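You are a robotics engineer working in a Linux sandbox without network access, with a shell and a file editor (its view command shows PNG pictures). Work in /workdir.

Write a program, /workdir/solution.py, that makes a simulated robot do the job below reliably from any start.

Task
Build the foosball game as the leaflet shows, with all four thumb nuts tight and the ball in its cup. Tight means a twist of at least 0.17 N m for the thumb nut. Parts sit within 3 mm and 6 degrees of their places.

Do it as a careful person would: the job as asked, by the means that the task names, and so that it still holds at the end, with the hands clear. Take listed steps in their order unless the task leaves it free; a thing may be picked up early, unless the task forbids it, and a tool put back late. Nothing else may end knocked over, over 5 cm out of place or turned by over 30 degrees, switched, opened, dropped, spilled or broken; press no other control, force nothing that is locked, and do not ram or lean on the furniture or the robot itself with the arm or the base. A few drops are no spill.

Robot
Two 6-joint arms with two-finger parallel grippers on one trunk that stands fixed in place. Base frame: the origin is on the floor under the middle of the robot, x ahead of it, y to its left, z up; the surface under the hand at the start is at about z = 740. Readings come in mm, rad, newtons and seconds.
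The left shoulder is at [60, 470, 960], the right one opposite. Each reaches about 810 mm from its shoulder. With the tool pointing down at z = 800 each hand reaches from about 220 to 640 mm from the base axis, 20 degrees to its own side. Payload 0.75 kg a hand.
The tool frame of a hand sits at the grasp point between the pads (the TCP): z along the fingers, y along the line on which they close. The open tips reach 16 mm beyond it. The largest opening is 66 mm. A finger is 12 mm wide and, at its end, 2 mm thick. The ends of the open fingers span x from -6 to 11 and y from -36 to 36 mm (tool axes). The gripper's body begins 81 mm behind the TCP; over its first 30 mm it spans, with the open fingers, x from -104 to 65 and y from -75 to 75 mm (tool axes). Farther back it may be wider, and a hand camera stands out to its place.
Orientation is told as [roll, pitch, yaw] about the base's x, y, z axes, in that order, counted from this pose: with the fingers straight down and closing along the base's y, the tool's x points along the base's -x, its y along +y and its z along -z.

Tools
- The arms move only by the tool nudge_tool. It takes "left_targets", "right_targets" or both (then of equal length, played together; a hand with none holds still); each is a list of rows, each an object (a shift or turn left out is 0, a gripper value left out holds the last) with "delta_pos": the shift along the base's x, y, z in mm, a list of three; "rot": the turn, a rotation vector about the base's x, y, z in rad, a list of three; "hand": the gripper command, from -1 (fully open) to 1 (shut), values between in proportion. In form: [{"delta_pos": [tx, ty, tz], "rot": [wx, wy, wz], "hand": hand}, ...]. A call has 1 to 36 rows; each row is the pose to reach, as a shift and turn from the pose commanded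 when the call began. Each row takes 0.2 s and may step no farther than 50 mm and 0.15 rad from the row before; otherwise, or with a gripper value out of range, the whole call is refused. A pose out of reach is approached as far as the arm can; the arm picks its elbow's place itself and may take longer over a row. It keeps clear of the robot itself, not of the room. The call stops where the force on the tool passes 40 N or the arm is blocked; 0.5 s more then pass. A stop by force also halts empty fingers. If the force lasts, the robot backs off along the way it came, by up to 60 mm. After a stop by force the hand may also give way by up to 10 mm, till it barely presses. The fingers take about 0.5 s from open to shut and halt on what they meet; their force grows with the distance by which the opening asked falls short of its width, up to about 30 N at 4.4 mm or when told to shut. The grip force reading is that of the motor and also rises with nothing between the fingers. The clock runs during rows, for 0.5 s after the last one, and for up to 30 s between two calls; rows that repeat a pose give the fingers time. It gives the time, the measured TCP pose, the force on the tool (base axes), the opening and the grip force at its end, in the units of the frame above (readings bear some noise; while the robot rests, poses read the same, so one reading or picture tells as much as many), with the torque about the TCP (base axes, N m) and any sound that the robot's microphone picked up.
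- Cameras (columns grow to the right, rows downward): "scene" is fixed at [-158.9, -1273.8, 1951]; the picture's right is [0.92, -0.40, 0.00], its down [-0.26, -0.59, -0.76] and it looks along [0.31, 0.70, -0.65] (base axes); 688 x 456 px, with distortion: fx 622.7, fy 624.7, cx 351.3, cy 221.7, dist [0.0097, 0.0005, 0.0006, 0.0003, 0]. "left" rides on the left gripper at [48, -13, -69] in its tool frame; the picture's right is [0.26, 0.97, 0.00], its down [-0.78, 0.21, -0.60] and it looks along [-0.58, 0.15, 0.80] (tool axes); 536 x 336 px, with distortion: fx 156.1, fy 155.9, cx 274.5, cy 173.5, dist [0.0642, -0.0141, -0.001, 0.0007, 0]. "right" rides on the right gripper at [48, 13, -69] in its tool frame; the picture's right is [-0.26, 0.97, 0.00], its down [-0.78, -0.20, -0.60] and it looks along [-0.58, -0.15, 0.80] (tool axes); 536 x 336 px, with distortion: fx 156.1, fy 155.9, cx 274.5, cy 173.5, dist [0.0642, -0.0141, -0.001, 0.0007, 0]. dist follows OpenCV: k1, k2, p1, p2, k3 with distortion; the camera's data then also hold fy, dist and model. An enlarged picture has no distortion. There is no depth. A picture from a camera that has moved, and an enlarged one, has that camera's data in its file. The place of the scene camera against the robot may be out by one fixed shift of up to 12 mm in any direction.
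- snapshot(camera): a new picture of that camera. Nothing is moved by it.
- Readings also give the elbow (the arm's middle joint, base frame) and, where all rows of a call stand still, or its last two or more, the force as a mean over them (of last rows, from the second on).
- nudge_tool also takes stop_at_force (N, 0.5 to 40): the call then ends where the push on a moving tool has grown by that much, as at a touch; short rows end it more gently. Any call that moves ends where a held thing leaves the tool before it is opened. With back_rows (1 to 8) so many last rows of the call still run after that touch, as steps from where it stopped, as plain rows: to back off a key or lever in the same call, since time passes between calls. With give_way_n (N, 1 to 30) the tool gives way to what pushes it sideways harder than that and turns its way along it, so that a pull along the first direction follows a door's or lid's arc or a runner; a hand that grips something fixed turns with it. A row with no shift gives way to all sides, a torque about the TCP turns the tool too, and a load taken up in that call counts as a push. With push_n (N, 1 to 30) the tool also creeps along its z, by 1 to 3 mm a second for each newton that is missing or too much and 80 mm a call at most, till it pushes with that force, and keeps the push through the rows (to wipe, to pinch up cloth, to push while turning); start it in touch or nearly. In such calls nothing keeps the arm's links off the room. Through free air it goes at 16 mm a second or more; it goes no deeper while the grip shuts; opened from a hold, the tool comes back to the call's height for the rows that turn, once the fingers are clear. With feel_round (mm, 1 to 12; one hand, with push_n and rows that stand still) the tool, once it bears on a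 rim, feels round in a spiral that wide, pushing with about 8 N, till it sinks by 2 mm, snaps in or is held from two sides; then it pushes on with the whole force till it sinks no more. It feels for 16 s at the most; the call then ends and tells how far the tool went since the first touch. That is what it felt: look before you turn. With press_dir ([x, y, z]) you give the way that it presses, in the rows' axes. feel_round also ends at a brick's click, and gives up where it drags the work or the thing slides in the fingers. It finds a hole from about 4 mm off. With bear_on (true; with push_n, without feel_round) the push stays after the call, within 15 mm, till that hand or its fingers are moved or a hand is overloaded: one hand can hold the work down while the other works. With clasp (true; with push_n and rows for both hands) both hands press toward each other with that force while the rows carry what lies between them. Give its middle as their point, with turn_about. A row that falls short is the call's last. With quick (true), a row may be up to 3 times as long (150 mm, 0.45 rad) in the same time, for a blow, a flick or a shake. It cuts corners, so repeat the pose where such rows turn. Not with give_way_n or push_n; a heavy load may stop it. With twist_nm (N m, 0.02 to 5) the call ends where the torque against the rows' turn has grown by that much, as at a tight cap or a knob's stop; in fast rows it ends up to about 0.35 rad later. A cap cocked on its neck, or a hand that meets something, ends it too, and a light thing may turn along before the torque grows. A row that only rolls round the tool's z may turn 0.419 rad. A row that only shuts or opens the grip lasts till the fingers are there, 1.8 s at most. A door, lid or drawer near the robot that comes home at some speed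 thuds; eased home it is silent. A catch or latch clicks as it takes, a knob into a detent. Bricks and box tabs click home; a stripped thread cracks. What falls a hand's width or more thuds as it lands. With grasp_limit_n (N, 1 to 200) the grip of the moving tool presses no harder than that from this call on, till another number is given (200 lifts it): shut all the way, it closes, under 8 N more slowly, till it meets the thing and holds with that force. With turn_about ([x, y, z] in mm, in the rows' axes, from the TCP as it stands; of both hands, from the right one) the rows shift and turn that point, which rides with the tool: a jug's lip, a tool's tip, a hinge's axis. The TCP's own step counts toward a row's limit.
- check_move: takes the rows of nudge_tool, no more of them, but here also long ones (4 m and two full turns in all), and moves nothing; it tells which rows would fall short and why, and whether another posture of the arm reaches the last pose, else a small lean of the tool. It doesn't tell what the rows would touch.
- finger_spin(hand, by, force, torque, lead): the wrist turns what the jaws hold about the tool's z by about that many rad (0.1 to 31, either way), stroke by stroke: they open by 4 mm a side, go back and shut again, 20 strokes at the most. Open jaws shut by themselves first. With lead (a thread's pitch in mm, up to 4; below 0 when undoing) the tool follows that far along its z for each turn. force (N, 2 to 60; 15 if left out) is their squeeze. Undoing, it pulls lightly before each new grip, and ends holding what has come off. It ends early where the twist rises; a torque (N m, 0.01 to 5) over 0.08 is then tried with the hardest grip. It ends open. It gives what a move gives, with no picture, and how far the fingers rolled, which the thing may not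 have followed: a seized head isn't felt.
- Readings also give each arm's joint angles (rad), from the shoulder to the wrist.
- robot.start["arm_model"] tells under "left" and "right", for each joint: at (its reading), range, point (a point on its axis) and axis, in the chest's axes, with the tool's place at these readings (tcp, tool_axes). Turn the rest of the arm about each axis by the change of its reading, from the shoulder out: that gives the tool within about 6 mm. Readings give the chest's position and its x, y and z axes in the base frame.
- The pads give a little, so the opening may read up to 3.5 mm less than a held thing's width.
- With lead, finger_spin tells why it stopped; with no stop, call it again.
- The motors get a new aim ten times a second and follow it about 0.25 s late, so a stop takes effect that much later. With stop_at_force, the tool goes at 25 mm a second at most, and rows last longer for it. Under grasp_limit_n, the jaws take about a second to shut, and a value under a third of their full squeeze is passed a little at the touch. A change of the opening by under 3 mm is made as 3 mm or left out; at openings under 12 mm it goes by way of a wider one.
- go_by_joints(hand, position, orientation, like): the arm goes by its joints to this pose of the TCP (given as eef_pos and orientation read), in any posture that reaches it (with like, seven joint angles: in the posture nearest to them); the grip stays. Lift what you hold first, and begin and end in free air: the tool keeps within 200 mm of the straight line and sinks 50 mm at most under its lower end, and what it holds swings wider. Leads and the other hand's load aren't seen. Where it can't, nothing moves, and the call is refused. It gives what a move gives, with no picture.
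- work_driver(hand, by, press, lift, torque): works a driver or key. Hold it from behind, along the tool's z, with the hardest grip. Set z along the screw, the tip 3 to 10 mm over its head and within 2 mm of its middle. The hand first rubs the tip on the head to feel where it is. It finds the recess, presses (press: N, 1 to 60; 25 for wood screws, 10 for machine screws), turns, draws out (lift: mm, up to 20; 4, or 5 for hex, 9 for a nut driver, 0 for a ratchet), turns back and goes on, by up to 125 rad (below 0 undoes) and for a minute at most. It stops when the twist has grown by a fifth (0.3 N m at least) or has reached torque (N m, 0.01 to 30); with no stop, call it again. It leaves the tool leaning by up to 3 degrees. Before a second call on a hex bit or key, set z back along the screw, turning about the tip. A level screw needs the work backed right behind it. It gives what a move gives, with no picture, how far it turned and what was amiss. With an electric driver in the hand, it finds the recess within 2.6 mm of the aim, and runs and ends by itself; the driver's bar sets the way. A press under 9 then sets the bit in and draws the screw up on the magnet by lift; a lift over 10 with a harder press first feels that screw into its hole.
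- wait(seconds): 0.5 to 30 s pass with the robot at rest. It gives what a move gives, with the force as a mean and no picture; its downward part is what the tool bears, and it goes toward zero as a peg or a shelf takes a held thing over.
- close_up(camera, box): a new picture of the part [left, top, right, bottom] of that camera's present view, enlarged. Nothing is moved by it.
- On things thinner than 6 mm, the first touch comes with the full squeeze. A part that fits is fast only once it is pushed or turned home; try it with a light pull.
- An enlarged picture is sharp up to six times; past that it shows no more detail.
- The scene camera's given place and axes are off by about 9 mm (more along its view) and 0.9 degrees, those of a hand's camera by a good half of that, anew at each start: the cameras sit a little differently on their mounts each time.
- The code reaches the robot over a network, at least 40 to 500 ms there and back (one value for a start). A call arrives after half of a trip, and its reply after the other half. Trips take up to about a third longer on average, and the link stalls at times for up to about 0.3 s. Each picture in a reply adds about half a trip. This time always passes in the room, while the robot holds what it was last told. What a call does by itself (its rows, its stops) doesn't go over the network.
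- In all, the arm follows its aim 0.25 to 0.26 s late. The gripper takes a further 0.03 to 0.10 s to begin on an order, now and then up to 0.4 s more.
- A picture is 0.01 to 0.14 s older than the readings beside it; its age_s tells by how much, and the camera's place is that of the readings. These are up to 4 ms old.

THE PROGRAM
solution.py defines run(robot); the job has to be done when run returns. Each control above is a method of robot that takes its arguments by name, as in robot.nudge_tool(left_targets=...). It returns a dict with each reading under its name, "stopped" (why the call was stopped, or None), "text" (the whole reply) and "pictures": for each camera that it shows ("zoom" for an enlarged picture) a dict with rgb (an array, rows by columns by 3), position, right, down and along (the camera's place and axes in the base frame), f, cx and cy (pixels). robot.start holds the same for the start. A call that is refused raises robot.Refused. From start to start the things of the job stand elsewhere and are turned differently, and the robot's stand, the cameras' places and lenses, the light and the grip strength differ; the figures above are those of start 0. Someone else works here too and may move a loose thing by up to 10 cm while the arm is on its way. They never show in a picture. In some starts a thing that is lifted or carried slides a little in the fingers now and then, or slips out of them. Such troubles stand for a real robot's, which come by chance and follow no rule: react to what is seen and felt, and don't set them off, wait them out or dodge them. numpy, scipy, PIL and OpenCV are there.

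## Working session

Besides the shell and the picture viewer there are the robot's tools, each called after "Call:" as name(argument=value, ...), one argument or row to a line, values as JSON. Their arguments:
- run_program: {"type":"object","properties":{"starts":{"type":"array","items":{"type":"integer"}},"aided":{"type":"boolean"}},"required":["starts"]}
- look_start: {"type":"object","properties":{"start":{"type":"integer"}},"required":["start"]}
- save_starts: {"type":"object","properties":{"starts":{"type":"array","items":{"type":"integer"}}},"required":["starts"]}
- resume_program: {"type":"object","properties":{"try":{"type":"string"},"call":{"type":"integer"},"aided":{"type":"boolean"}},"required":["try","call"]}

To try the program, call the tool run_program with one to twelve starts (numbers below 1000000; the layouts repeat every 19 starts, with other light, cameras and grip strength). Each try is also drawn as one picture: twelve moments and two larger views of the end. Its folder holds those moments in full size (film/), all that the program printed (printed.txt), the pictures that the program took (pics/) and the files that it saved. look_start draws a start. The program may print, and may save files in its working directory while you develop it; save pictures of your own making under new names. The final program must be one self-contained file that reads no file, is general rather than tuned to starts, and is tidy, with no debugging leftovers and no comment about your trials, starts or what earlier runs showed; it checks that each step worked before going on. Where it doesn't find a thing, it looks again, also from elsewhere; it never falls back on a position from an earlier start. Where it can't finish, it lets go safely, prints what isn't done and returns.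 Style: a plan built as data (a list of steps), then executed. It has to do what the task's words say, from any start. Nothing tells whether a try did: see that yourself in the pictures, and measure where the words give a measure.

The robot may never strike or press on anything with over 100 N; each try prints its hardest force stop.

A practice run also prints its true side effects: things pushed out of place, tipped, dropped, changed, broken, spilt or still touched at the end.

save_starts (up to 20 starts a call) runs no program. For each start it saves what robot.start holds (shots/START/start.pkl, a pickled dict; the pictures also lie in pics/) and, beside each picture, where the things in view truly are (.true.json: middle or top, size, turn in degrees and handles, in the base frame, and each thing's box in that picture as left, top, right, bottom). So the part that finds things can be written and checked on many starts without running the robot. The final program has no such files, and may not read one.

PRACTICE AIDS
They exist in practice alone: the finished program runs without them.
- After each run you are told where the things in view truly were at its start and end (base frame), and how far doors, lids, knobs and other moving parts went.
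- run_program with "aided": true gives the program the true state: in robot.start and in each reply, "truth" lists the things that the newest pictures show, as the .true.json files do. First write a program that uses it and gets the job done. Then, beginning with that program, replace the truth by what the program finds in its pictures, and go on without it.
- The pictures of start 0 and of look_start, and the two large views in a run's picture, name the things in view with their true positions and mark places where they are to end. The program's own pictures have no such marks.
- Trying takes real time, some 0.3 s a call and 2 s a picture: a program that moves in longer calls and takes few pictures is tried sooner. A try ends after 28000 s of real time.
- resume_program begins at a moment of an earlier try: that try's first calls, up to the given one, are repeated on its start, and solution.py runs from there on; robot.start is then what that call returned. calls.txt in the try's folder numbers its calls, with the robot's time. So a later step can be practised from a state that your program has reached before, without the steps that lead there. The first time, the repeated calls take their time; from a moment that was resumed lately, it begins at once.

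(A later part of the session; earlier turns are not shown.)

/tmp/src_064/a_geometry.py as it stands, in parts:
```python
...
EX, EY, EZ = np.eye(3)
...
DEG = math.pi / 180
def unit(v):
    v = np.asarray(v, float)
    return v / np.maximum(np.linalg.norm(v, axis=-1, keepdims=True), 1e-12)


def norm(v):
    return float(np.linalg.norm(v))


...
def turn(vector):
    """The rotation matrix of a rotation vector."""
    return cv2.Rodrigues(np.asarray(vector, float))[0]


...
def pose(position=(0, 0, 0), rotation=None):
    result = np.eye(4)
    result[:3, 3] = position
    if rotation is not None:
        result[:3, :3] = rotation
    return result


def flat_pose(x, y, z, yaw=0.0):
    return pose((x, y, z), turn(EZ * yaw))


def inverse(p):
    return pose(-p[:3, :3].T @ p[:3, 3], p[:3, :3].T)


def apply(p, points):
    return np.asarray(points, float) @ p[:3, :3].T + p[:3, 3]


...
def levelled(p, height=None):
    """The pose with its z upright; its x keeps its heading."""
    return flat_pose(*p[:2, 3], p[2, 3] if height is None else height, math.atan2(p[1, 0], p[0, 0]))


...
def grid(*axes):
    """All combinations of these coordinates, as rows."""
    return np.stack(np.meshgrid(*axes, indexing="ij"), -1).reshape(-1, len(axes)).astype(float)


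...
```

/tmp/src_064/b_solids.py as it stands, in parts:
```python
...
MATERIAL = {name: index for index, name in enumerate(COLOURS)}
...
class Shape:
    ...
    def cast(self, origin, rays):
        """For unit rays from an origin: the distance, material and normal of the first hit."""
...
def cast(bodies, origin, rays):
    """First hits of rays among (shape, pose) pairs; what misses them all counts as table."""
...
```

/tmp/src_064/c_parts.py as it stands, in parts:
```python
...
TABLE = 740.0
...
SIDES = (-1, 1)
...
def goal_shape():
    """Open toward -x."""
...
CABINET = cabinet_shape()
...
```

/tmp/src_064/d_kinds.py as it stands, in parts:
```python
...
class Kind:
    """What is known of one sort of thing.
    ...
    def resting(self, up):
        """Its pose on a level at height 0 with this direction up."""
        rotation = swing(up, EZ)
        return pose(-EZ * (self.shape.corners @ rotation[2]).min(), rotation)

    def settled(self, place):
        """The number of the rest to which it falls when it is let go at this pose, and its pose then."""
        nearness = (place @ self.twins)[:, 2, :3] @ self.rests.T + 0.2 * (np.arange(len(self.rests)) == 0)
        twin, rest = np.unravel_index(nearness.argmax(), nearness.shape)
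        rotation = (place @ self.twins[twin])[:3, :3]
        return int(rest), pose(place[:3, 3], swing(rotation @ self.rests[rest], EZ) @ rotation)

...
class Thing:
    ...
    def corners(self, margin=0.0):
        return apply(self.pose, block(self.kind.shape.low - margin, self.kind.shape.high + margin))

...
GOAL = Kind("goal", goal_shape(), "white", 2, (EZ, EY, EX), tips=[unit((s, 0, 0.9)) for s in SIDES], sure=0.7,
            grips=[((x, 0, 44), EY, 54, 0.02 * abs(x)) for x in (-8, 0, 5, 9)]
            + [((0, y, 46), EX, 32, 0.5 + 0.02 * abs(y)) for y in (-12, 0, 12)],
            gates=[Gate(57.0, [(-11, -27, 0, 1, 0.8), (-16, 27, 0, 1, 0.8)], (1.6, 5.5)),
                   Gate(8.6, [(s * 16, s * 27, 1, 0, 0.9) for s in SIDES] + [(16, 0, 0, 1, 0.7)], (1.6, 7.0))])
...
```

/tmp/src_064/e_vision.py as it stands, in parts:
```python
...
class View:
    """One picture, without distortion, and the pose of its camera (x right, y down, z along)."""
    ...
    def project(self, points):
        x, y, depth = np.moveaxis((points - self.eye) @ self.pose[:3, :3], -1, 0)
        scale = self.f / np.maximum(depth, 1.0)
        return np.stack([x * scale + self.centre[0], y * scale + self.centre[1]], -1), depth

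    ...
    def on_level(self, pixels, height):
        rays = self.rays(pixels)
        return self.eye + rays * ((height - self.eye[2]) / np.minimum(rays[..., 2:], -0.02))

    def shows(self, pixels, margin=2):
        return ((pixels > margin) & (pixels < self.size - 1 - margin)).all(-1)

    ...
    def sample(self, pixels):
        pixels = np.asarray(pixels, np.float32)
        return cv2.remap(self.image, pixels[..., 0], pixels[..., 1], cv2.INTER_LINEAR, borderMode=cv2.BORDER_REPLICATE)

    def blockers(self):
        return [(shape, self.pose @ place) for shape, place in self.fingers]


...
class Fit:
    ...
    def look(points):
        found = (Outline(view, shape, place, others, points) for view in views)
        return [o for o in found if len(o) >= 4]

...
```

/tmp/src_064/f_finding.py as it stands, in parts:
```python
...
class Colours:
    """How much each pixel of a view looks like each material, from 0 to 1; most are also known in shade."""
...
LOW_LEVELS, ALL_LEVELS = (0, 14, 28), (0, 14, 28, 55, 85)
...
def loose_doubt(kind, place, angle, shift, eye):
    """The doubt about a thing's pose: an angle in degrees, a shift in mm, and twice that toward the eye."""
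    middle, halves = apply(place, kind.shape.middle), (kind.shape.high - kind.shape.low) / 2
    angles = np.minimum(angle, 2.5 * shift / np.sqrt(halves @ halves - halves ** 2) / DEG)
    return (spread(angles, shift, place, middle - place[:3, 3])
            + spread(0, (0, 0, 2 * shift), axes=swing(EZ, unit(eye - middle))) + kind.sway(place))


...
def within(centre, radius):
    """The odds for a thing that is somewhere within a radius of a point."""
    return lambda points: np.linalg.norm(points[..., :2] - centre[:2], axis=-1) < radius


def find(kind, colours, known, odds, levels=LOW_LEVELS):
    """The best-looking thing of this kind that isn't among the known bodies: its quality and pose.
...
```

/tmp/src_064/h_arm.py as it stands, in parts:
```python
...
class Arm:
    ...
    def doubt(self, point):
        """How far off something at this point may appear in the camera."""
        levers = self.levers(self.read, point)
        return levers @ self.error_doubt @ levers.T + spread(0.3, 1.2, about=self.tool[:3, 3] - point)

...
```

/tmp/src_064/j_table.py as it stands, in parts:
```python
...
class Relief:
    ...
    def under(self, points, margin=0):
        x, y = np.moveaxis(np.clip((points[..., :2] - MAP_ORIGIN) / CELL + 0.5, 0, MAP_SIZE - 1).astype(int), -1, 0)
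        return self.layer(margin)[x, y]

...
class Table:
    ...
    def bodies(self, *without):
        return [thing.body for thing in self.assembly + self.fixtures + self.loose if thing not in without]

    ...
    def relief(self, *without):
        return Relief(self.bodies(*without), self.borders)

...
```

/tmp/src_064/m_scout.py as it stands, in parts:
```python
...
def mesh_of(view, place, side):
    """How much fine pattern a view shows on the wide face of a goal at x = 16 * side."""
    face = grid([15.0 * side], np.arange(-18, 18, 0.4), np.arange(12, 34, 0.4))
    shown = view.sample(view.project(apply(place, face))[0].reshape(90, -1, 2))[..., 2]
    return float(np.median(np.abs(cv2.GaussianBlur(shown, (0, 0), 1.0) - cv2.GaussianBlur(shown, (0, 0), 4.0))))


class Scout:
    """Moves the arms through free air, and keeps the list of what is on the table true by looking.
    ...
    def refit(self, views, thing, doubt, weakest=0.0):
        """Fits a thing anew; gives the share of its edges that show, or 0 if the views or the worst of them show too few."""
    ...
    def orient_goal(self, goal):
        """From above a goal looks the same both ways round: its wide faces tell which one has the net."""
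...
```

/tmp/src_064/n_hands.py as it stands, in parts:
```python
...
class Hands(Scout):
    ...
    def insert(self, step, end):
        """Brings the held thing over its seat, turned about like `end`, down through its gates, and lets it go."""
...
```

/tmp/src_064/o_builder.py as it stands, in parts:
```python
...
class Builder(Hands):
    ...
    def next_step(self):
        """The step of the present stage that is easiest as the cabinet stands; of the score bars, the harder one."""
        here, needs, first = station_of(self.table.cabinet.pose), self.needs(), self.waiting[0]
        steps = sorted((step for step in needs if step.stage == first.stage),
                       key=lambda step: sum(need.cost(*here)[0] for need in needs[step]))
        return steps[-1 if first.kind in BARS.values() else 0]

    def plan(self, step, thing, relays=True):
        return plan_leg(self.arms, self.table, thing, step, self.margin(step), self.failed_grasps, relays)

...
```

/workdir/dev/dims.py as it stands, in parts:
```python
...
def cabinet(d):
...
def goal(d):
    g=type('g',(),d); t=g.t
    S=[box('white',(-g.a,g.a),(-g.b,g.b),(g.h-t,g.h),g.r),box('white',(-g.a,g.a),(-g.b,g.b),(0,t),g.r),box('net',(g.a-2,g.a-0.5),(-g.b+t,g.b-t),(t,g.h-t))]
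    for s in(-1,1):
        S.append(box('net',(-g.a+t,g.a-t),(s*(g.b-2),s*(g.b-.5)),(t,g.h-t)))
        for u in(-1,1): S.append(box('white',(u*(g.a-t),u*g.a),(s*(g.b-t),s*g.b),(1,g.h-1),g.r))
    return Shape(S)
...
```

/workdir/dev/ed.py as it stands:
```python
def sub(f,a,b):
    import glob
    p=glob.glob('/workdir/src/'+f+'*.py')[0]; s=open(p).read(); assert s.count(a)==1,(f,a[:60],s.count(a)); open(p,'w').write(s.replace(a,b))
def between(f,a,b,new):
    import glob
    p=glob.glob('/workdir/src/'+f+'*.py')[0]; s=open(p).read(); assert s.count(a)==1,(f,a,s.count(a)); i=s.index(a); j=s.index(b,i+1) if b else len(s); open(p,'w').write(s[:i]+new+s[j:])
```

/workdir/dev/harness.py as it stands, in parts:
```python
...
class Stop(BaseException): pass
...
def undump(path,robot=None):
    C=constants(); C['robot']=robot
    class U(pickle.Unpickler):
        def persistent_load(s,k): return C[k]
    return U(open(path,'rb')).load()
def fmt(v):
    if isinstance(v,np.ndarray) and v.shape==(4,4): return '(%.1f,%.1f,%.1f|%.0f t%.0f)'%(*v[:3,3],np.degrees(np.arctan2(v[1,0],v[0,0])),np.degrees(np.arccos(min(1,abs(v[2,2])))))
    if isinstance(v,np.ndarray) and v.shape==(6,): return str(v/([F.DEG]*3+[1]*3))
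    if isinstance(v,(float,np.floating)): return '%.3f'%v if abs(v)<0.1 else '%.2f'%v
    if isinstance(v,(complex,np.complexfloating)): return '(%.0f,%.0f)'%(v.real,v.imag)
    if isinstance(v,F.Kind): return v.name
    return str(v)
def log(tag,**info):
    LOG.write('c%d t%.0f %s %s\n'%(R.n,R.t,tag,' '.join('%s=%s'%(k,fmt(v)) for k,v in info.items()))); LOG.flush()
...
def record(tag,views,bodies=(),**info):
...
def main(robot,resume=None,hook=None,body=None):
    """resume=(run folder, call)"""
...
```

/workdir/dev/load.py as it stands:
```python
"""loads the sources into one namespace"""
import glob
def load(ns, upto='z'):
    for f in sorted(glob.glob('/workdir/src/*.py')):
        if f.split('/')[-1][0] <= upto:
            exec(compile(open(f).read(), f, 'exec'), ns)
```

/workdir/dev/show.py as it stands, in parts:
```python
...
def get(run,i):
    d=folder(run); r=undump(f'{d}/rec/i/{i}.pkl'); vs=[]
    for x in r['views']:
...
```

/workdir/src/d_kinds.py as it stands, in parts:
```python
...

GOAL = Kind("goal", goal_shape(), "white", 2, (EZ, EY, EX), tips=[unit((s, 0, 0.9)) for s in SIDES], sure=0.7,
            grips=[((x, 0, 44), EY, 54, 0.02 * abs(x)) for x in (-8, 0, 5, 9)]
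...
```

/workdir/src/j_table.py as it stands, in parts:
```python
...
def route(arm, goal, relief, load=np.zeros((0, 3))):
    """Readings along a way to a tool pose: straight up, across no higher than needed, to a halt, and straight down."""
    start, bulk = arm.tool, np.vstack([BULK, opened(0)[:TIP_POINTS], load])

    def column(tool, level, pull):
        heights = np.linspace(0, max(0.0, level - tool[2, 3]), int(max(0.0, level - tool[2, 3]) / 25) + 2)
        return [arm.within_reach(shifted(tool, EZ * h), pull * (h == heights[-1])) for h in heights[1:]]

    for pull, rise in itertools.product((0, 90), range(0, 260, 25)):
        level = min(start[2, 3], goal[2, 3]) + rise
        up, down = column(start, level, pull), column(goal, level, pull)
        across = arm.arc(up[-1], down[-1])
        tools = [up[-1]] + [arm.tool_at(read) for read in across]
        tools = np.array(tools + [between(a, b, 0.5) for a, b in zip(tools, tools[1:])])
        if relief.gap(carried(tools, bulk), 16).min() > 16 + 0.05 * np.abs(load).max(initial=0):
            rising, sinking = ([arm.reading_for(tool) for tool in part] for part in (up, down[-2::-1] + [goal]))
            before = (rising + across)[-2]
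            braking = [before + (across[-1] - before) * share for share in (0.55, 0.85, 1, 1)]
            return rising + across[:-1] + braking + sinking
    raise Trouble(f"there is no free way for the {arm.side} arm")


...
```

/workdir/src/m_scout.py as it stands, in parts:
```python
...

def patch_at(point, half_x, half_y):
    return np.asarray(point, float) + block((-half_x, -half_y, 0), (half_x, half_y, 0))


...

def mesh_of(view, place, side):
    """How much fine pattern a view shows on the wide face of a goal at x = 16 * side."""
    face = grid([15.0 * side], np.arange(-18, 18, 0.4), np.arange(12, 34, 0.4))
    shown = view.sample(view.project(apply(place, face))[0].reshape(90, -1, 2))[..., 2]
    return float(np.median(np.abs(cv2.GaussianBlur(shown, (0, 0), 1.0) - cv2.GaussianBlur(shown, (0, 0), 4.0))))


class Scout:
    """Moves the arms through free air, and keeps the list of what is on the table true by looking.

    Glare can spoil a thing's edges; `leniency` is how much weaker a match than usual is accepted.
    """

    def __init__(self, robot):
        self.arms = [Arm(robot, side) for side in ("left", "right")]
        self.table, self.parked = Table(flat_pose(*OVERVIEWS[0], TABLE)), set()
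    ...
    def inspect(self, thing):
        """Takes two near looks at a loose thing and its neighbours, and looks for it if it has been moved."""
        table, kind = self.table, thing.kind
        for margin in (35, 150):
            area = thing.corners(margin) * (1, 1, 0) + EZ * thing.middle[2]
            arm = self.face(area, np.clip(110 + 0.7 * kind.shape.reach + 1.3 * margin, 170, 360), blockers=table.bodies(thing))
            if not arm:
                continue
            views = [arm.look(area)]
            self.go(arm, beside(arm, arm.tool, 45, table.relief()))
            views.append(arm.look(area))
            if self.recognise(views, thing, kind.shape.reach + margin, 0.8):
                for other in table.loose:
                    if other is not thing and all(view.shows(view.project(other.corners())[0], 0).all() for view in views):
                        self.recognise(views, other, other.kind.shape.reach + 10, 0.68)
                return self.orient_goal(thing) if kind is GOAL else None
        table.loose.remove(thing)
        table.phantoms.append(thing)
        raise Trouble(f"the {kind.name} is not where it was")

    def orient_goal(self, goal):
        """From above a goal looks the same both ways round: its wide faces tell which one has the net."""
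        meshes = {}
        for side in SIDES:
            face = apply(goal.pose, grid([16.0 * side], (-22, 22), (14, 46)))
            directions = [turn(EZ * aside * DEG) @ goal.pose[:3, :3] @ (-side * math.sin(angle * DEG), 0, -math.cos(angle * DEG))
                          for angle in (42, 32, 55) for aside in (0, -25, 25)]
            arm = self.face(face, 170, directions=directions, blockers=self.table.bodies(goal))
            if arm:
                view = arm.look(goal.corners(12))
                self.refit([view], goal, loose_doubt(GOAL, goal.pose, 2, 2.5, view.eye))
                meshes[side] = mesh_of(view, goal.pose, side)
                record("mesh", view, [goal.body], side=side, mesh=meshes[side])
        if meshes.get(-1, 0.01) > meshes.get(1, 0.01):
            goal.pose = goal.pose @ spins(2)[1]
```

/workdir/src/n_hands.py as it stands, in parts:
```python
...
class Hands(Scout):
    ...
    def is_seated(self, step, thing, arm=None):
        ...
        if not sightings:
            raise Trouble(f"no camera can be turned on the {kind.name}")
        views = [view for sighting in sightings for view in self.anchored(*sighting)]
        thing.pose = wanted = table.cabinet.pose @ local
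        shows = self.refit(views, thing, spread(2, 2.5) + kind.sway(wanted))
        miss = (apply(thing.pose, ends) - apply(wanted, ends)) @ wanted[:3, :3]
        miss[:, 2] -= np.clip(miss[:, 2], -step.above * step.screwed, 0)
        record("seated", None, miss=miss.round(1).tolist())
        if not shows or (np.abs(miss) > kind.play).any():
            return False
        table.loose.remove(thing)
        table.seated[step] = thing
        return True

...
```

View /tmp/m.png

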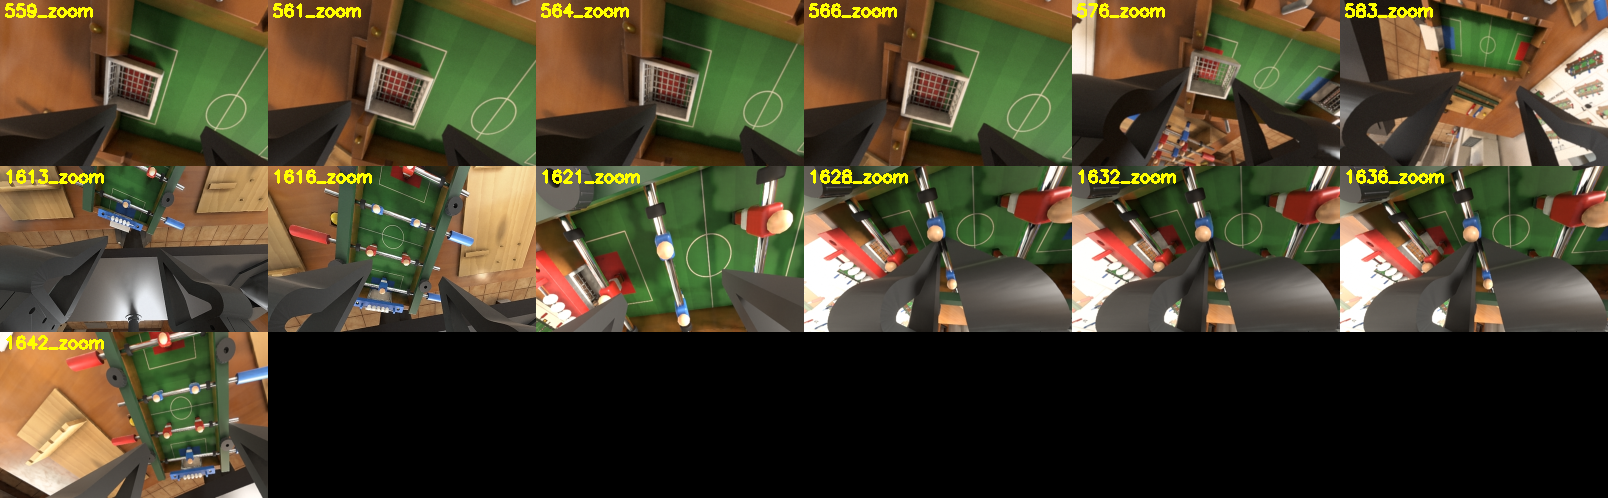

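```bash
cd /workdir; python3 - <<'E'
exec(open('dev/ed.py').read())
between('m_','def mesh_of(view, place, side):','class Scout:','''def net_match(view, place, known):
    """For each of GOAL_TURNS, how well a goal turned so would show its net where the view has a fine pattern."""
    shape, scores = GOAL.shape, np.zeros(len(GOAL_TURNS))
    toward = unit(apply(inverse(place), view.eye) - shape.middle)
    for axis in np.nonzero(np.abs(toward) > 0.35)[0]:
        spans = [np.arange(low + 7, high - 7, 0.4) for low, high in zip(shape.low, shape.high)]
        spans[axis] = [(shape.high if toward[axis] > 0 else shape.low)[axis]]
        face = apply(place, grid(*spans)).reshape(len(spans[int(axis == 0)]), -1, 3)
        shown = view.sample(view.project(face)[0])[..., 2]
        detail = cv2.blur(np.abs(cv2.GaussianBlur(shown, (0, 0), 1.0) - cv2.GaussianBlur(shown, (0, 0), 4.0)), (15, 15))
        points, netlike = face[4::8, 4::8].reshape(-1, 3), np.tanh(2 * np.log(detail[4::8, 4::8].ravel() / NET_DETAIL + 1e-3))
        rays, ranges = unit(points - view.eye), np.linalg.norm(points - view.eye, axis=1)
        seen = view.shows(view.project(points)[0]) & (cast(view.blockers() + known, view.eye, rays)[0] > ranges)
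        nets = np.array([cast([(shape, turned)], view.eye, rays)[1] == MATERIAL["net"] for turned in place @ GOAL_TURNS])
        scores += abs(toward[axis]) * (2 * nets - 1) @ (netlike * seen)
    return scores


''')
sub('m_','''

def patch_at(''','''NET_DETAIL = 0.013
GOAL_TURNS = np.array([pose(GOAL.shape.middle, turn(EZ * spin * DEG) @ turn(EX * roll * DEG)) @ pose(-GOAL.shape.middle)
                       for roll in range(0, 360, 90) for spin in (0, 180)])


def patch_at(''')
between('m_','    def orient_goal(self, goal):',None,'''    def orient_goal(self, goal, views):
        """A goal's outline is much the same whichever way round it stands or lies, but its net tells.

        Adds a look at each of two opposite faces to the views; tells whether the goal is turned as was thought.
        """
        place, known = goal.pose, self.table.bodies(goal)
        middle, scores = goal.middle, sum(net_match(view, place, known) for view in views)
        for side in SIDES:
            outward = side * unit(place[:3, 0 if abs(place[2, 0]) < 0.8 else 2] * (1, 1, 0))
            face = middle + 16 * outward + [np.cross(EZ, outward) * y + EZ * z for y in (-22, 22) for z in (-11, 21)]
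            directions = [turn(EZ * aside * DEG) @ (-outward * math.sin(angle * DEG) - EZ * math.cos(angle * DEG))
                          for angle in (42, 32, 55) for aside in (0, -25, 25)]
            arm = self.face(face, 170, directions=directions, blockers=known)
            if arm:
                view = arm.look(goal.corners(12))
                if self.refit([view], goal, arm.doubt(middle) + loose_doubt(GOAL, place, 2, 2.5, view.eye)):
                    scores = scores + net_match(view, goal.pose, known)
                record("mesh", view, [goal.body], side=side, scores=scores.round().tolist())
                goal.pose = place
        best = int(np.argmax(scores + 20 * (np.arange(len(scores)) == 0) + (place @ GOAL_TURNS)[:, 2, 1:3].sum(1)))
        if best:
            goal.pose = place @ GOAL_TURNS[best]
            self.refit(views, goal, loose_doubt(GOAL, goal.pose, 3, 2.5, views[0].eye))
        return best == 0
''')
sub('m_','''                return self.orient_goal(thing) if kind is GOAL else None
''','''                if kind is GOAL:
                    self.orient_goal(thing, views)
                return
''')
sub('n_','''        if not shows or (np.abs(miss) > kind.play).any():
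''','''        if not shows or (np.abs(miss) > kind.play).any() or kind is GOAL and not self.orient_goal(thing, views):
''')
sub('d_','GOAL = Kind("goal", goal_shape(), "white", 2, (EZ, EY, EX), tips','GOAL = Kind("goal", goal_shape(), "white", 2, (EZ, EY, EX, -EX), tips')
sub('j_','range(0, 260, 25)','range(0, 360, 25)')
E
cat dev/t_right.py | head -40; cat /tmp/t91.py | head -30; sed -n '/^def fit(/,/^$/p' src/e_vision.py | head -30
```

```text
import sys; sys.path.insert(0,'/workdir/dev')
import harness as H, numpy as np, time
F=H.F; F.record=lambda *a,**k:None
for run,ck in (('057_start72',2096),('057_start72',61)):
    b=H.undump('/workdir/runs/%s/ck%d.pkl'%(run,ck))
    step=[s for s in F.PLAN if s.title=='blue score bar'][0]
    thing=[t for t in b.table.loose if t.kind is step.kind][0]
    thing.pose=thing.kind.settled(thing.pose)[1]; thing.pose=F.shifted(thing.pose,F.EZ*(740-F.apply(thing.pose,thing.kind.shape.corners)[:,2].min()))
    print(ck,H.fmt(thing.pose),'cab',H.fmt(b.table.cabinet.pose),b.table.borders,[ (t.kind.name,H.fmt(t.pose)) for t in b.table.fixtures])
    b.tries[step]=1; t=time.time(); leg=b.plan(step,thing)
    if leg: print(leg.arm.side,leg.cost,H.fmt(leg.tool),'end',H.fmt(leg.end),H.fmt(leg.end@leg.grasp),leg.width,leg.openings,'low',F.apply(leg.end,thing.kind.shape.corners)[:,2].min(),'grasp',leg.grasp[:3,3],time.time()-t)
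    else: print(None)
step=F.Step(6,'x',F.BARS['blue'],(0,-79,F.WALL_TOP+25,0)); b.tries[step]=1; b.relay_costs[step]=3
leg=b.plan(step,thing); print(leg.cost,H.fmt(leg.end),H.fmt(leg.end@leg.grasp))
import sys; sys.path.insert(0,'/workdir/dev')
import harness as H, numpy as np, cv2
F=H.F; F.record=lambda *a,**k:None
run='runs/063_start91'
def views_of(r):
    out=[]
    for d in r['views']:
        rgb=cv2.imread(run+'/rec/'+d['file'])[...,::-1]
        v=F.View(dict(rgb=rgb,f=d['f'],cx=d['centre'][0],cy=d['centre'][1],right=d['pose'][:3,0],down=d['pose'][:3,1],along=d['pose'][:3,2],position=d['pose'][:3,3])); v.fingers=d['fingers']; v.tint=d['tint']; out.append(v)
    return out
b=H.undump(run+'/ck1951.pkl'); th=[t for t in b.table.loose if 'bar' in t.kind.name][0]
b.table.move_cabinet(F.flat_pose(359.2,109,740,91*F.DEG))
for i in ():
    r=H.undump(run+'/rec/i/%d.pkl'%i); th.pose=r['bodies'][0][1]; vs=views_of(r)
    s=b.refit(vs,th,F.loose_doubt(th.kind,th.pose,5,2.5,vs[0].eye))
    print(i,'%.2f'%r['info']['share'],'-> %.2f'%s,H.fmt(th.pose),'zz %.2f'%th.pose[2,2])
import time
step=b.next_step(); b.tries[step]=1; print(len(F.grasps_of(th.kind).tools))
def show(name,place):
    th.pose=place; t=time.time(); leg=b.plan(step,th)
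    print(name,'%.0fs'%(time.time()-t), leg and ('%.2f'%leg.cost,leg.last,leg.arm.side,H.fmt(leg.tool),H.fmt(leg.end@leg.grasp),H.fmt(leg.end),'zz %.2f'%leg.end[2,2]))
    return leg
for i in (583,642):
    r=H.undump(run+'/rec/i/%d.pkl'%i); th.pose=r['bodies'][0][1]; vs=views_of(r)
    b.refit(vs,th,F.loose_doubt(th.kind,th.pose,5,2.5,vs[0].eye))
    for _ in range(4):
        leg=show(i,th.pose)
        if not leg or leg.last: break
        rest,p=th.kind.settled(leg.end); p[2,3]=0; p[2,3]=b.table.relief(th).under(p[:3,3])-F.apply(p,th.kind.shape.corners)[:,2].min(); th.pose=p
def fit(views, shape, start, doubt, others=(), most=450):
    """Fits a shape to the edges in the views, from a start pose whose twist has the covariance `doubt`."""
    doubt = doubt + spread(0.01, 0.01)
    prior, first_root = np.linalg.inv(doubt), np.linalg.cholesky(doubt)
    place, root = start, first_root
    views = [view for view in views if view.may_show(start[:3, 3], shape.reach)]
```

```bash
cd /workdir; cat > /tmp/t4.py <<'E'
import sys,re,glob,json,os; sys.argv=sys.argv[:1]; sys.path.insert(0,'/workdir/dev')
from show import *
F.record=lambda *a,**k:None
def pic(run,n):
    f=glob.glob(f'/workdir/runs/{run}/pics/{n}_*.png')[0]; j=json.load(open(f[:-3]+'json')); j['rgb']=cv2.imread(f)[...,::-1].copy(); return View(j)
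for n in (405,407,410,412,552,556,545,541):
    v=pic('065_start119',n); c=v.on_level(v.centre,TABLE+40)
    q,p=find(GOAL,[Colours(v)],[],within(c,120),ALL_LEVELS)
    if p is None: print(n,None); continue
    s=net_match(v,p,[]); b=int(np.argmax(s+20*(np.arange(8)==0)+(p@GOAL_TURNS)[:,2,1:3].sum(1)))
    print(n,'%.2f'%q,'up',p[2,:3].round(1),s[:4].round(),'->',(p@GOAL_TURNS[b])[2,:3].round(1),'x',(p@GOAL_TURNS[b])[:3,0].round(1))
for d in sorted(glob.glob('/workdir/runs/06[34]_start*'))+['/workdir/runs/057_start70','/workdir/runs/057_start66','/workdir/runs/056_start51']:
    run=os.path.basename(d); L=open(d+'/log.txt').read().splitlines(); out=[]
    for k,l in enumerate(L):
        if ' seated miss' in l and (m:=re.match(r'c\d+ t\d+ #(\d+) goal ',L[k-1])):
            r=get(run,int(m[1])); p=r['bodies'][0][1]
            cab=get(run,[int(x[1]) for y in L[:k] if (x:=re.match(r'c\d+ t\d+ #(\d+) cabinet ',y))][-1])['bodies'][0][1]
            s=sum(net_match(v,p,[(CABINET,levelled(cab,TABLE))]) for v in r['views']); out.append('%d/%d'%(s[0]-s[1],s[0]-s[2:4].max()))
    print(run[4:],*out,end=' | ')
E
time python3 /tmp/t4.py
cat > /tmp/t5.py <<'E'
import sys,time; sys.path.insert(0,'/workdir/dev')
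import harness as H, numpy as np
F=H.F; F.record=lambda *a,**k:None
b=H.undump('/workdir/runs/064_start108/ck%d.pkl'%sorted(int(f[2:-4]) for f in __import__('os').listdir('/workdir/runs/064_start108') if f.startswith('ck'))[1])
step=b.next_step(); b.tries[step]=1; th=[t for t in b.table.loose if t.kind is F.GOAL][0]; cab=b.table.cabinet.pose; print(step.title,H.fmt(cab))
def chain(name,p):
    th.pose=p
    for _ in range(4):
        t=time.time(); leg=b.plan(step,th)
        print(name,'%.0fs'%(time.time()-t), leg and ('%.1f'%leg.cost,leg.last,leg.arm.side,H.fmt(leg.tool),H.fmt(leg.end@leg.grasp),leg.width,'zz %.2f'%leg.end[2,2]))
        if not leg or leg.last: break
        rest,p=th.kind.settled(leg.end); p[2,3]=0; p[2,3]=b.table.relief(th).under(F.apply(p,th.kind.shape.middle))-F.apply(p,th.kind.shape.corners)[:,2].min(); th.pose=p
chain('backward',cab@step.seat@F.GOAL_TURNS[1])
for up in (-F.EX,F.EX,F.EY):
    chain('pitch %s'%up,cab@F.flat_pose(-70,0,F.PITCH_LEVEL,0.2)@F.GOAL.resting(up))
E
time python3 /tmp/t5.py
```

```text
405 0.58 up [-0.  -0.3  0.9] [-80. -80.  80.  80.] -> [-0.   0.9  0.3] x [-1.  -0.2 -0. ]
407 0.79 up [-0.1 -0.1  1. ] [-71. -71.  71.  71.] -> [-0.1  1.   0.1] x [ 1.   0.2 -0.1]
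410 0.63 up [0. 0. 1.] [  29. -108.  129.  107.] -> [ 0.  1. -0.] x [1.  0.2 0. ]
412 None
552 0.73 up [ 0.8 -0.1  0.6] [136.  21. 104.  88.] -> [ 0.8 -0.1  0.6] x [-0.3  0.6  0.8]
556 0.76 up [ 1.  0. -0.] [128. 108. 128. 108.] -> [ 1.  0. -0.] x [-0.  0.  1.]
545 0.72 up [-0.3  0.   0.9] [-22. -22.  22.  22.] -> [0.3 0.9 0. ] x [-0.4  0.9  0.3]
541 0.31 up [ 0.7 -0.   0.7] [0. 0. 0. 0.] -> [ 0.7 -0.   0.7] x [ 0.7 -0.   0.7]
start105 0/610 0/612 | start106 0/601 0/621 | start118 0/617 0/607 | start123 0/588 0/600 | start142 0/600 0/656 | start88 192/497 0/613 | start89 0/565 0/620 | start90 0/519 0/599 | start91 0/589 0/522 | start92 0/609 0/530 | start93 0/537 0/531 0/627 0/519 | start94 0/617 0/615 | start107 0/613 263/506 | start108 0/628 0/539 | start109 0/599 0/607 | start110 0/586 0/520 | start111 0/566 0/627 0/613 241/478 | start112 0/616 0/635 0/513 46/564 0/634 0/489 | start113 0/619 0/606 | start114 74/680 0/651 | start115 0/592 0/620 | start116 0/590 0/523 | start117 0/620 247/494 | start129 0/596 0/527 | start70 0/582 0/535 | start66 0/614 0/614 | start51 0/615 0/542 83/666 0/539 | goal at the red end (394.7,-36.6,740.0|-176 t0)
backward 6s ('12.5', False, 'right', '(546.6,-33.3,815.9|94 t36)', '(445.2,-208.7,790.9|-11 t36)', np.float64(32.0), 'zz 1.00')
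backward 1s ('5.1', True, 'right', '(470.5,-213.7,790.9|169 t36)', '(547.4,-45.3,815.9|94 t36)', np.float64(32.0), 'zz 1.00')
pitch [-1. -0. -0.] 2s ('13.9', False, 'right', '(419.6,-44.2,800.1|-165 t36)', '(375.4,-202.0,792.2|94 t42)', np.float64(54.0), 'zz 0.98')
pitch [-1. -0. -0.] 1s ('5.1', True, 'right', '(393.8,-194.7,790.9|-176 t36)', '(547.4,-45.3,815.9|94 t36)', np.float64(32.0), 'zz 1.00')
pitch [1. 0. 0.] 3s ('20.1', False, 'right', '(502.1,-21.6,790.8|15 t18)', '(434.1,-198.6,762.8|-176 t18)', np.float64(54.0), 'zz 0.00')
pitch [1. 0. 0.] 1s ('14.0', False, 'right', '(427.9,-199.0,769.4|-176 t27)', '(494.2,-206.7,790.3|94 t51)', np.float64(54.0), 'zz 0.98')
pitch [1. 0. 0.] 1s ('5.1', True, 'right', '(475.2,-204.3,790.9|4 t36)', '(547.4,-45.3,815.9|94 t36)', np.float64(32.0), 'zz 1.00')
pitch [0. 1. 0.] 2s ('9.4', True, 'left', '(451.6,15.0,818.1|105 t36)', '(544.6,-4.4,817.2|-86 t45)', np.float64(32.0), 'zz 1.00')
real	0m17.583s
user	0m26.513s
sys	0m0.225s

real	0m22.642s
user	0m22.888s
sys	0m0.152s
```

```bash
cd /workdir; cat dev/harness.py | sed -n '/^def main/,$p'; cat > solution.py <<'E'
import sys; sys.path.insert(0,'/workdir/dev')
import harness as H, builtins
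F=H.F
F.print=lambda t: builtins.print(t.replace('; the commanded pose is now the measured one','').replace('stopped in row','row')[:110])
orient=F.Scout.orient_goal
def once(self,goal,views):
    ok=orient(self,goal,views)
    if not any(self.table.seated) and not getattr(once,'over',False):
        if F.norm((goal.pose-self.table.cabinet.pose)[:2,3])<175 and goal.pose[2,3]<F.TABLE+F.POCKET_FLOOR+4 and goal.pose[2,3]>F.TABLE+15 and abs(F.apply(F.inverse(self.table.cabinet.pose),goal.pose[:3,3])[0])>140: once.over=True
        else: goal.pose=goal.pose@F.GOAL_TURNS[1]
    return ok
F.Scout.orient_goal=once
def hook(tag,x):
    if tag=='trouble':
        hook.n=getattr(hook,'n',0)+1
        if hook.n>=6: raise H.Stop()
    if tag=='checkpoint':
        hook.c=getattr(hook,'c',0)+1
        if hook.c>=3: raise H.Stop()
def run(robot): H.main(robot,hook=hook)
E
```

```text
def main(robot,resume=None,hook=None,body=None):
    """resume=(run folder, call)"""
    global R,LOG,HOOK
    os.makedirs('rec/i',exist_ok=True); LOG=open('log.txt','w'); HOOK=hook; R=Robot(robot,resume[1] if resume else 0)
    AIDED[0]='truth' in robot.start; b=None
    try:
        if resume:
            b=undump('/workdir/runs/%s/ck%d.pkl'%resume,R); b.prepare=lambda: b.__dict__.pop('prepare')
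            b.table.__dict__.setdefault('phantoms',[])
        else: b=F.Builder(R)
        if body: body(b)
        else:
            b.build(); print('left:',[s.title for s in b.waiting])
    except Stop: print('stopped')
    except Exception: print(traceback.format_exc()[-900:])
    if b is not None: judge(b,True); print('done',len(b.done))
    print('calls',R.n,'t',int(R.t),'cpu',int(time.process_time()))
```

Call:
run_program(
  starts=[108,124,123,119],
)

```text
start 108: the program ran to its end; ended at 1007 s after 522 calls; force stops 1, the hardest at 40 N; side effects: mg goal1 is still touched; picture: runs/066_start108/film.png
truly, at the start (base frame, mm): foosball cabinet middle [466.0, -43.0, 791.0], turned -172.0 degrees; red keeper rod middle [403.0, 372.0, 787.0], turned -77.0 degrees; blue forward rod middle [460.0, 331.0, 787.0], turned 103.0 degrees; red forward rod middle [427.0, 269.0, 787.0], turned -77.0 degrees; blue keeper rod middle [484.0, 228.0, 787.0], turned 103.0 degrees; side rail middle [481.0, -279.0, 762.0], turned -3.0 degrees; goal middle [454.0, -375.0, 773.0], turned -93.0 degrees; red score bar middle [516.0, -411.0, 760.0], turned -3.0 degrees; side rail middle [479.0, -323.0, 762.0], turned -3.0 degrees; goal middle [460.0, -434.0, 773.0], turned 2.0 degrees; blue score bar middle [562.0, -414.0, 760.0], turned -3.0 degrees; yellow ball middle [408.0, -499.0, 749.0], turned 95.0 degrees; thumb nut middle [348.0, -372.0, 756.0], turned -93.0 degrees; thumb nut middle [342.0, -469.0, 756.0], turned -58.0 degrees; thumb nut middle [393.0, -374.0, 756.0], turned -93.0 degrees; thumb nut middle [406.0, -441.0, 756.0], turned 77.0 degrees
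truly, at the end (base frame, mm): foosball cabinet middle [397.0, -21.0, 791.0], turned -178.0 degrees; red keeper rod middle [403.0, 372.0, 787.0], turned -77.0 degrees; blue forward rod middle [460.0, 331.0, 787.0], turned 103.0 degrees; red forward rod middle [427.0, 269.0, 787.0], turned -77.0 degrees; blue keeper rod middle [484.0, 228.0, 787.0], turned 103.0 degrees; side rail middle [481.0, -279.0, 762.0], turned -3.0 degrees; goal middle [247.0, -40.0, 789.0], turned 2.0 degrees; red score bar middle [516.0, -411.0, 760.0], turned -3.0 degrees; side rail middle [479.0, -323.0, 762.0], turned -3.0 degrees; goal middle [247.0, -40.0, 839.0], turned -179.0 degrees; blue score bar middle [562.0, -414.0, 760.0], turned -3.0 degrees; yellow ball middle [408.0, -499.0, 749.0], turned 95.0 degrees; thumb nut middle [348.0, -372.0, 756.0], turned -93.0 degrees; thumb nut middle [342.0, -469.0, 756.0], turned -58.0 degrees; thumb nut middle [393.0, -374.0, 756.0], turned -93.0 degrees; thumb nut middle [406.0, -441.0, 756.0], turned 77.0 degrees
goal at the blue end: the goal is not in its seat
goal at the blue end: the right hand is held up
goal at the blue end: the right arm was stopped: row 5 (right hand): the force on the tool passed its limit at
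goal at the blue end: the right hand is held up
goal at the blue end: the right hand is held up
goal at the blue end: the right hand is held up
stopped
done 0
calls 522 t 1006 cpu 209

start 124: the program ran to its end; ended at 797 s after 437 calls; force stops 0; side effects: none; picture: runs/066_start124/film.png
truly, at the start (base frame, mm): foosball cabinet middle [534.0, -66.0, 791.0], turned -88.0 degrees; red keeper rod middle [476.0, 334.0, 787.0], turned -94.0 degrees; blue forward rod middle [518.0, 278.0, 787.0], turned 86.0 degrees; red forward rod middle [468.0, 229.0, 787.0], turned -94.0 degrees; blue keeper rod middle [511.0, 173.0, 787.0], turned 86.0 degrees; side rail middle [500.0, -293.0, 762.0], turned 0.0 degrees; goal middle [469.0, -397.0, 773.0], turned 164.0 degrees; red score bar middle [478.0, -502.0, 752.0], turned 89.0 degrees; side rail middle [500.0, -337.0, 762.0], turned 0.0 degrees; goal middle [478.0, -456.0, 773.0], turned -90.0 degrees; blue score bar middle [562.0, -408.0, 760.0], turned -96.0 degrees; yellow ball middle [554.0, -457.0, 757.0], turned 31.0 degrees; thumb nut middle [373.0, -486.0, 756.0], turned 178.0 degrees; thumb nut middle [384.0, -383.0, 756.0], turned 100.0 degrees; thumb nut middle [630.0, -507.0, 751.0], turned -10.0 degrees; thumb nut middle [417.0, -448.0, 756.0], turned -90.0 degrees
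truly, at the end (base frame, mm): foosball cabinet middle [370.0, -34.0, 791.0], turned -87.0 degrees; red keeper rod middle [476.0, 334.0, 787.0], turned -94.0 degrees; blue forward rod middle [518.0, 278.0, 787.0], turned 86.0 degrees; red forward rod middle [468.0, 229.0, 787.0], turned -94.0 degrees; blue keeper rod middle [511.0, 173.0, 787.0], turned 86.0 degrees; side rail middle [500.0, -293.0, 762.0], turned 0.0 degrees; goal middle [376.0, 119.0, 789.0], turned 93.0 degrees; red score bar middle [478.0, -502.0, 752.0], turned 89.0 degrees; side rail middle [500.0, -337.0, 762.0], turned 0.0 degrees; goal middle [391.0, -185.0, 789.0], turned -87.0 degrees; blue score bar middle [562.0, -408.0, 760.0], turned -96.0 degrees; yellow ball middle [554.0, -457.0, 757.0], turned 31.0 degrees; thumb nut middle [373.0, -486.0, 756.0], turned 178.0 degrees; thumb nut middle [384.0, -383.0, 756.0], turned 100.0 degrees; thumb nut middle [630.0, -507.0, 751.0], turned -10.0 degrees; thumb nut middle [417.0, -448.0, 756.0], turned -90.0 degrees
goal at the blue end: the goal is not in its seat
stopped
done 2
calls 437 t 797 cpu 166

start 123: the program ran to its end; ended at 753 s after 467 calls; force stops 0; side effects: none; picture: runs/066_start123/film.png
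truly, at the start (base frame, mm): foosball cabinet middle [601.0, -65.0, 791.0], turned 174.0 degrees; red keeper rod middle [532.0, 398.0, 787.0], turned -87.0 degrees; blue forward rod middle [581.0, 347.0, 787.0], turned 93.0 degrees; red forward rod middle [537.0, 293.0, 787.0], turned -87.0 degrees; blue keeper rod middle [586.0, 242.0, 787.0], turned 93.0 degrees; side rail middle [490.0, -242.0, 761.0], turned -4.0 degrees; goal middle [528.0, -340.0, 773.0], turned -90.0 degrees; red score bar middle [592.0, -373.0, 760.0], turned 0.0 degrees; side rail middle [550.0, -287.0, 762.0], turned 0.0 degrees; goal middle [525.0, -396.0, 773.0], turned -176.0 degrees; blue score bar middle [667.0, -390.0, 760.0], turned -89.0 degrees; yellow ball middle [687.0, -451.0, 749.0], turned 151.0 degrees; thumb nut middle [425.0, -367.0, 756.0], turned -168.0 degrees; thumb nut middle [453.0, -458.0, 751.0], turned -175.0 degrees; thumb nut middle [504.0, -454.0, 748.0], turned -113.0 degrees; thumb nut middle [467.0, -398.0, 756.0], turned -90.0 degrees
truly, at the end (base frame, mm): foosball cabinet middle [445.0, 23.0, 791.0], turned 92.0 degrees; red keeper rod middle [532.0, 398.0, 787.0], turned -87.0 degrees; blue forward rod middle [581.0, 347.0, 787.0], turned 93.0 degrees; red forward rod middle [537.0, 293.0, 787.0], turned -87.0 degrees; blue keeper rod middle [586.0, 242.0, 787.0], turned 93.0 degrees; side rail middle [490.0, -242.0, 761.0], turned -4.0 degrees; goal middle [426.0, 174.0, 789.0], turned 92.0 degrees; red score bar middle [592.0, -373.0, 760.0], turned 0.0 degrees; side rail middle [550.0, -287.0, 762.0], turned 0.0 degrees; goal middle [437.0, -129.0, 789.0], turned -88.0 degrees; blue score bar middle [667.0, -390.0, 760.0], turned -89.0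 degrees; yellow ball middle [687.0, -451.0, 749.0], turned 151.0 degrees; thumb nut middle [425.0, -367.0, 756.0], turned -168.0 degrees; thumb nut middle [453.0, -458.0, 751.0], turned -175.0 degrees; thumb nut middle [504.0, -454.0, 748.0], turned -113.0 degrees; thumb nut middle [467.0, -398.0, 756.0], turned -90.0 degrees
goal at the blue end: the goal is not in its seat
stopped
done 2
calls 467 t 752 cpu 168

start 119: the program ran to its end; ended at 923 s after 494 calls; force stops 0; side effects: none; picture: runs/066_start119/film.png
truly, at the start (base frame, mm): foosball cabinet middle [546.0, 20.0, 791.0], turned -178.0 degrees; red keeper rod middle [514.0, 475.0, 787.0], turned -99.0 degrees; blue forward rod middle [552.0, 415.0, 787.0], turned 81.0 degrees; red forward rod middle [499.0, 371.0, 787.0], turned -99.0 degrees; blue keeper rod middle [536.0, 311.0, 787.0], turned 81.0 degrees; side rail middle [500.0, -133.0, 762.0], turned -1.0 degrees; goal middle [475.0, -229.0, 773.0], turned -91.0 degrees; red score bar middle [538.0, -264.0, 760.0], turned -1.0 degrees; side rail middle [499.0, -177.0, 762.0], turned -1.0 degrees; goal middle [473.0, -295.0, 773.0], turned -91.0 degrees; blue score bar middle [584.0, -265.0, 760.0], turned -1.0 degrees; yellow ball middle [631.0, -264.0, 758.0], turned -91.0 degrees; thumb nut middle [369.0, -229.0, 756.0], turned -91.0 degrees; thumb nut middle [357.0, -351.0, 748.0], turned 48.0 degrees; thumb nut middle [414.0, -345.0, 751.0], turned -7.0 degrees; thumb nut middle [416.0, -252.0, 756.0], turned -54.0 degrees
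truly, at the end (base frame, mm): foosball cabinet middle [388.0, 115.0, 791.0], turned 91.0 degrees; red keeper rod middle [514.0, 475.0, 787.0], turned -99.0 degrees; blue forward rod middle [552.0, 415.0, 787.0], turned 81.0 degrees; red forward rod middle [499.0, 371.0, 787.0], turned -99.0 degrees; blue keeper rod middle [536.0, 311.0, 787.0], turned 81.0 degrees; side rail middle [500.0, -133.0, 762.0], turned -1.0 degrees; goal middle [371.0, 266.0, 789.0], turned 92.0 degrees; red score bar middle [538.0, -264.0, 760.0], turned -1.0 degrees; side rail middle [499.0, -177.0, 762.0], turned -1.0 degrees; goal middle [378.0, -36.0, 789.0], turned -89.0 degrees; blue score bar middle [584.0, -265.0, 760.0], turned -1.0 degrees; yellow ball middle [631.0, -264.0, 758.0], turned -91.0 degrees; thumb nut middle [369.0, -229.0, 756.0], turned -91.0 degrees; thumb nut middle [357.0, -351.0, 748.0], turned 48.0 degrees; thumb nut middle [414.0, -345.0, 751.0], turned -7.0 degrees; thumb nut middle [416.0, -252.0, 756.0], turned -54.0 degrees
goal at the blue end: the goal is not in its seat
stopped
done 2
calls 494 t 922 cpu 192
```

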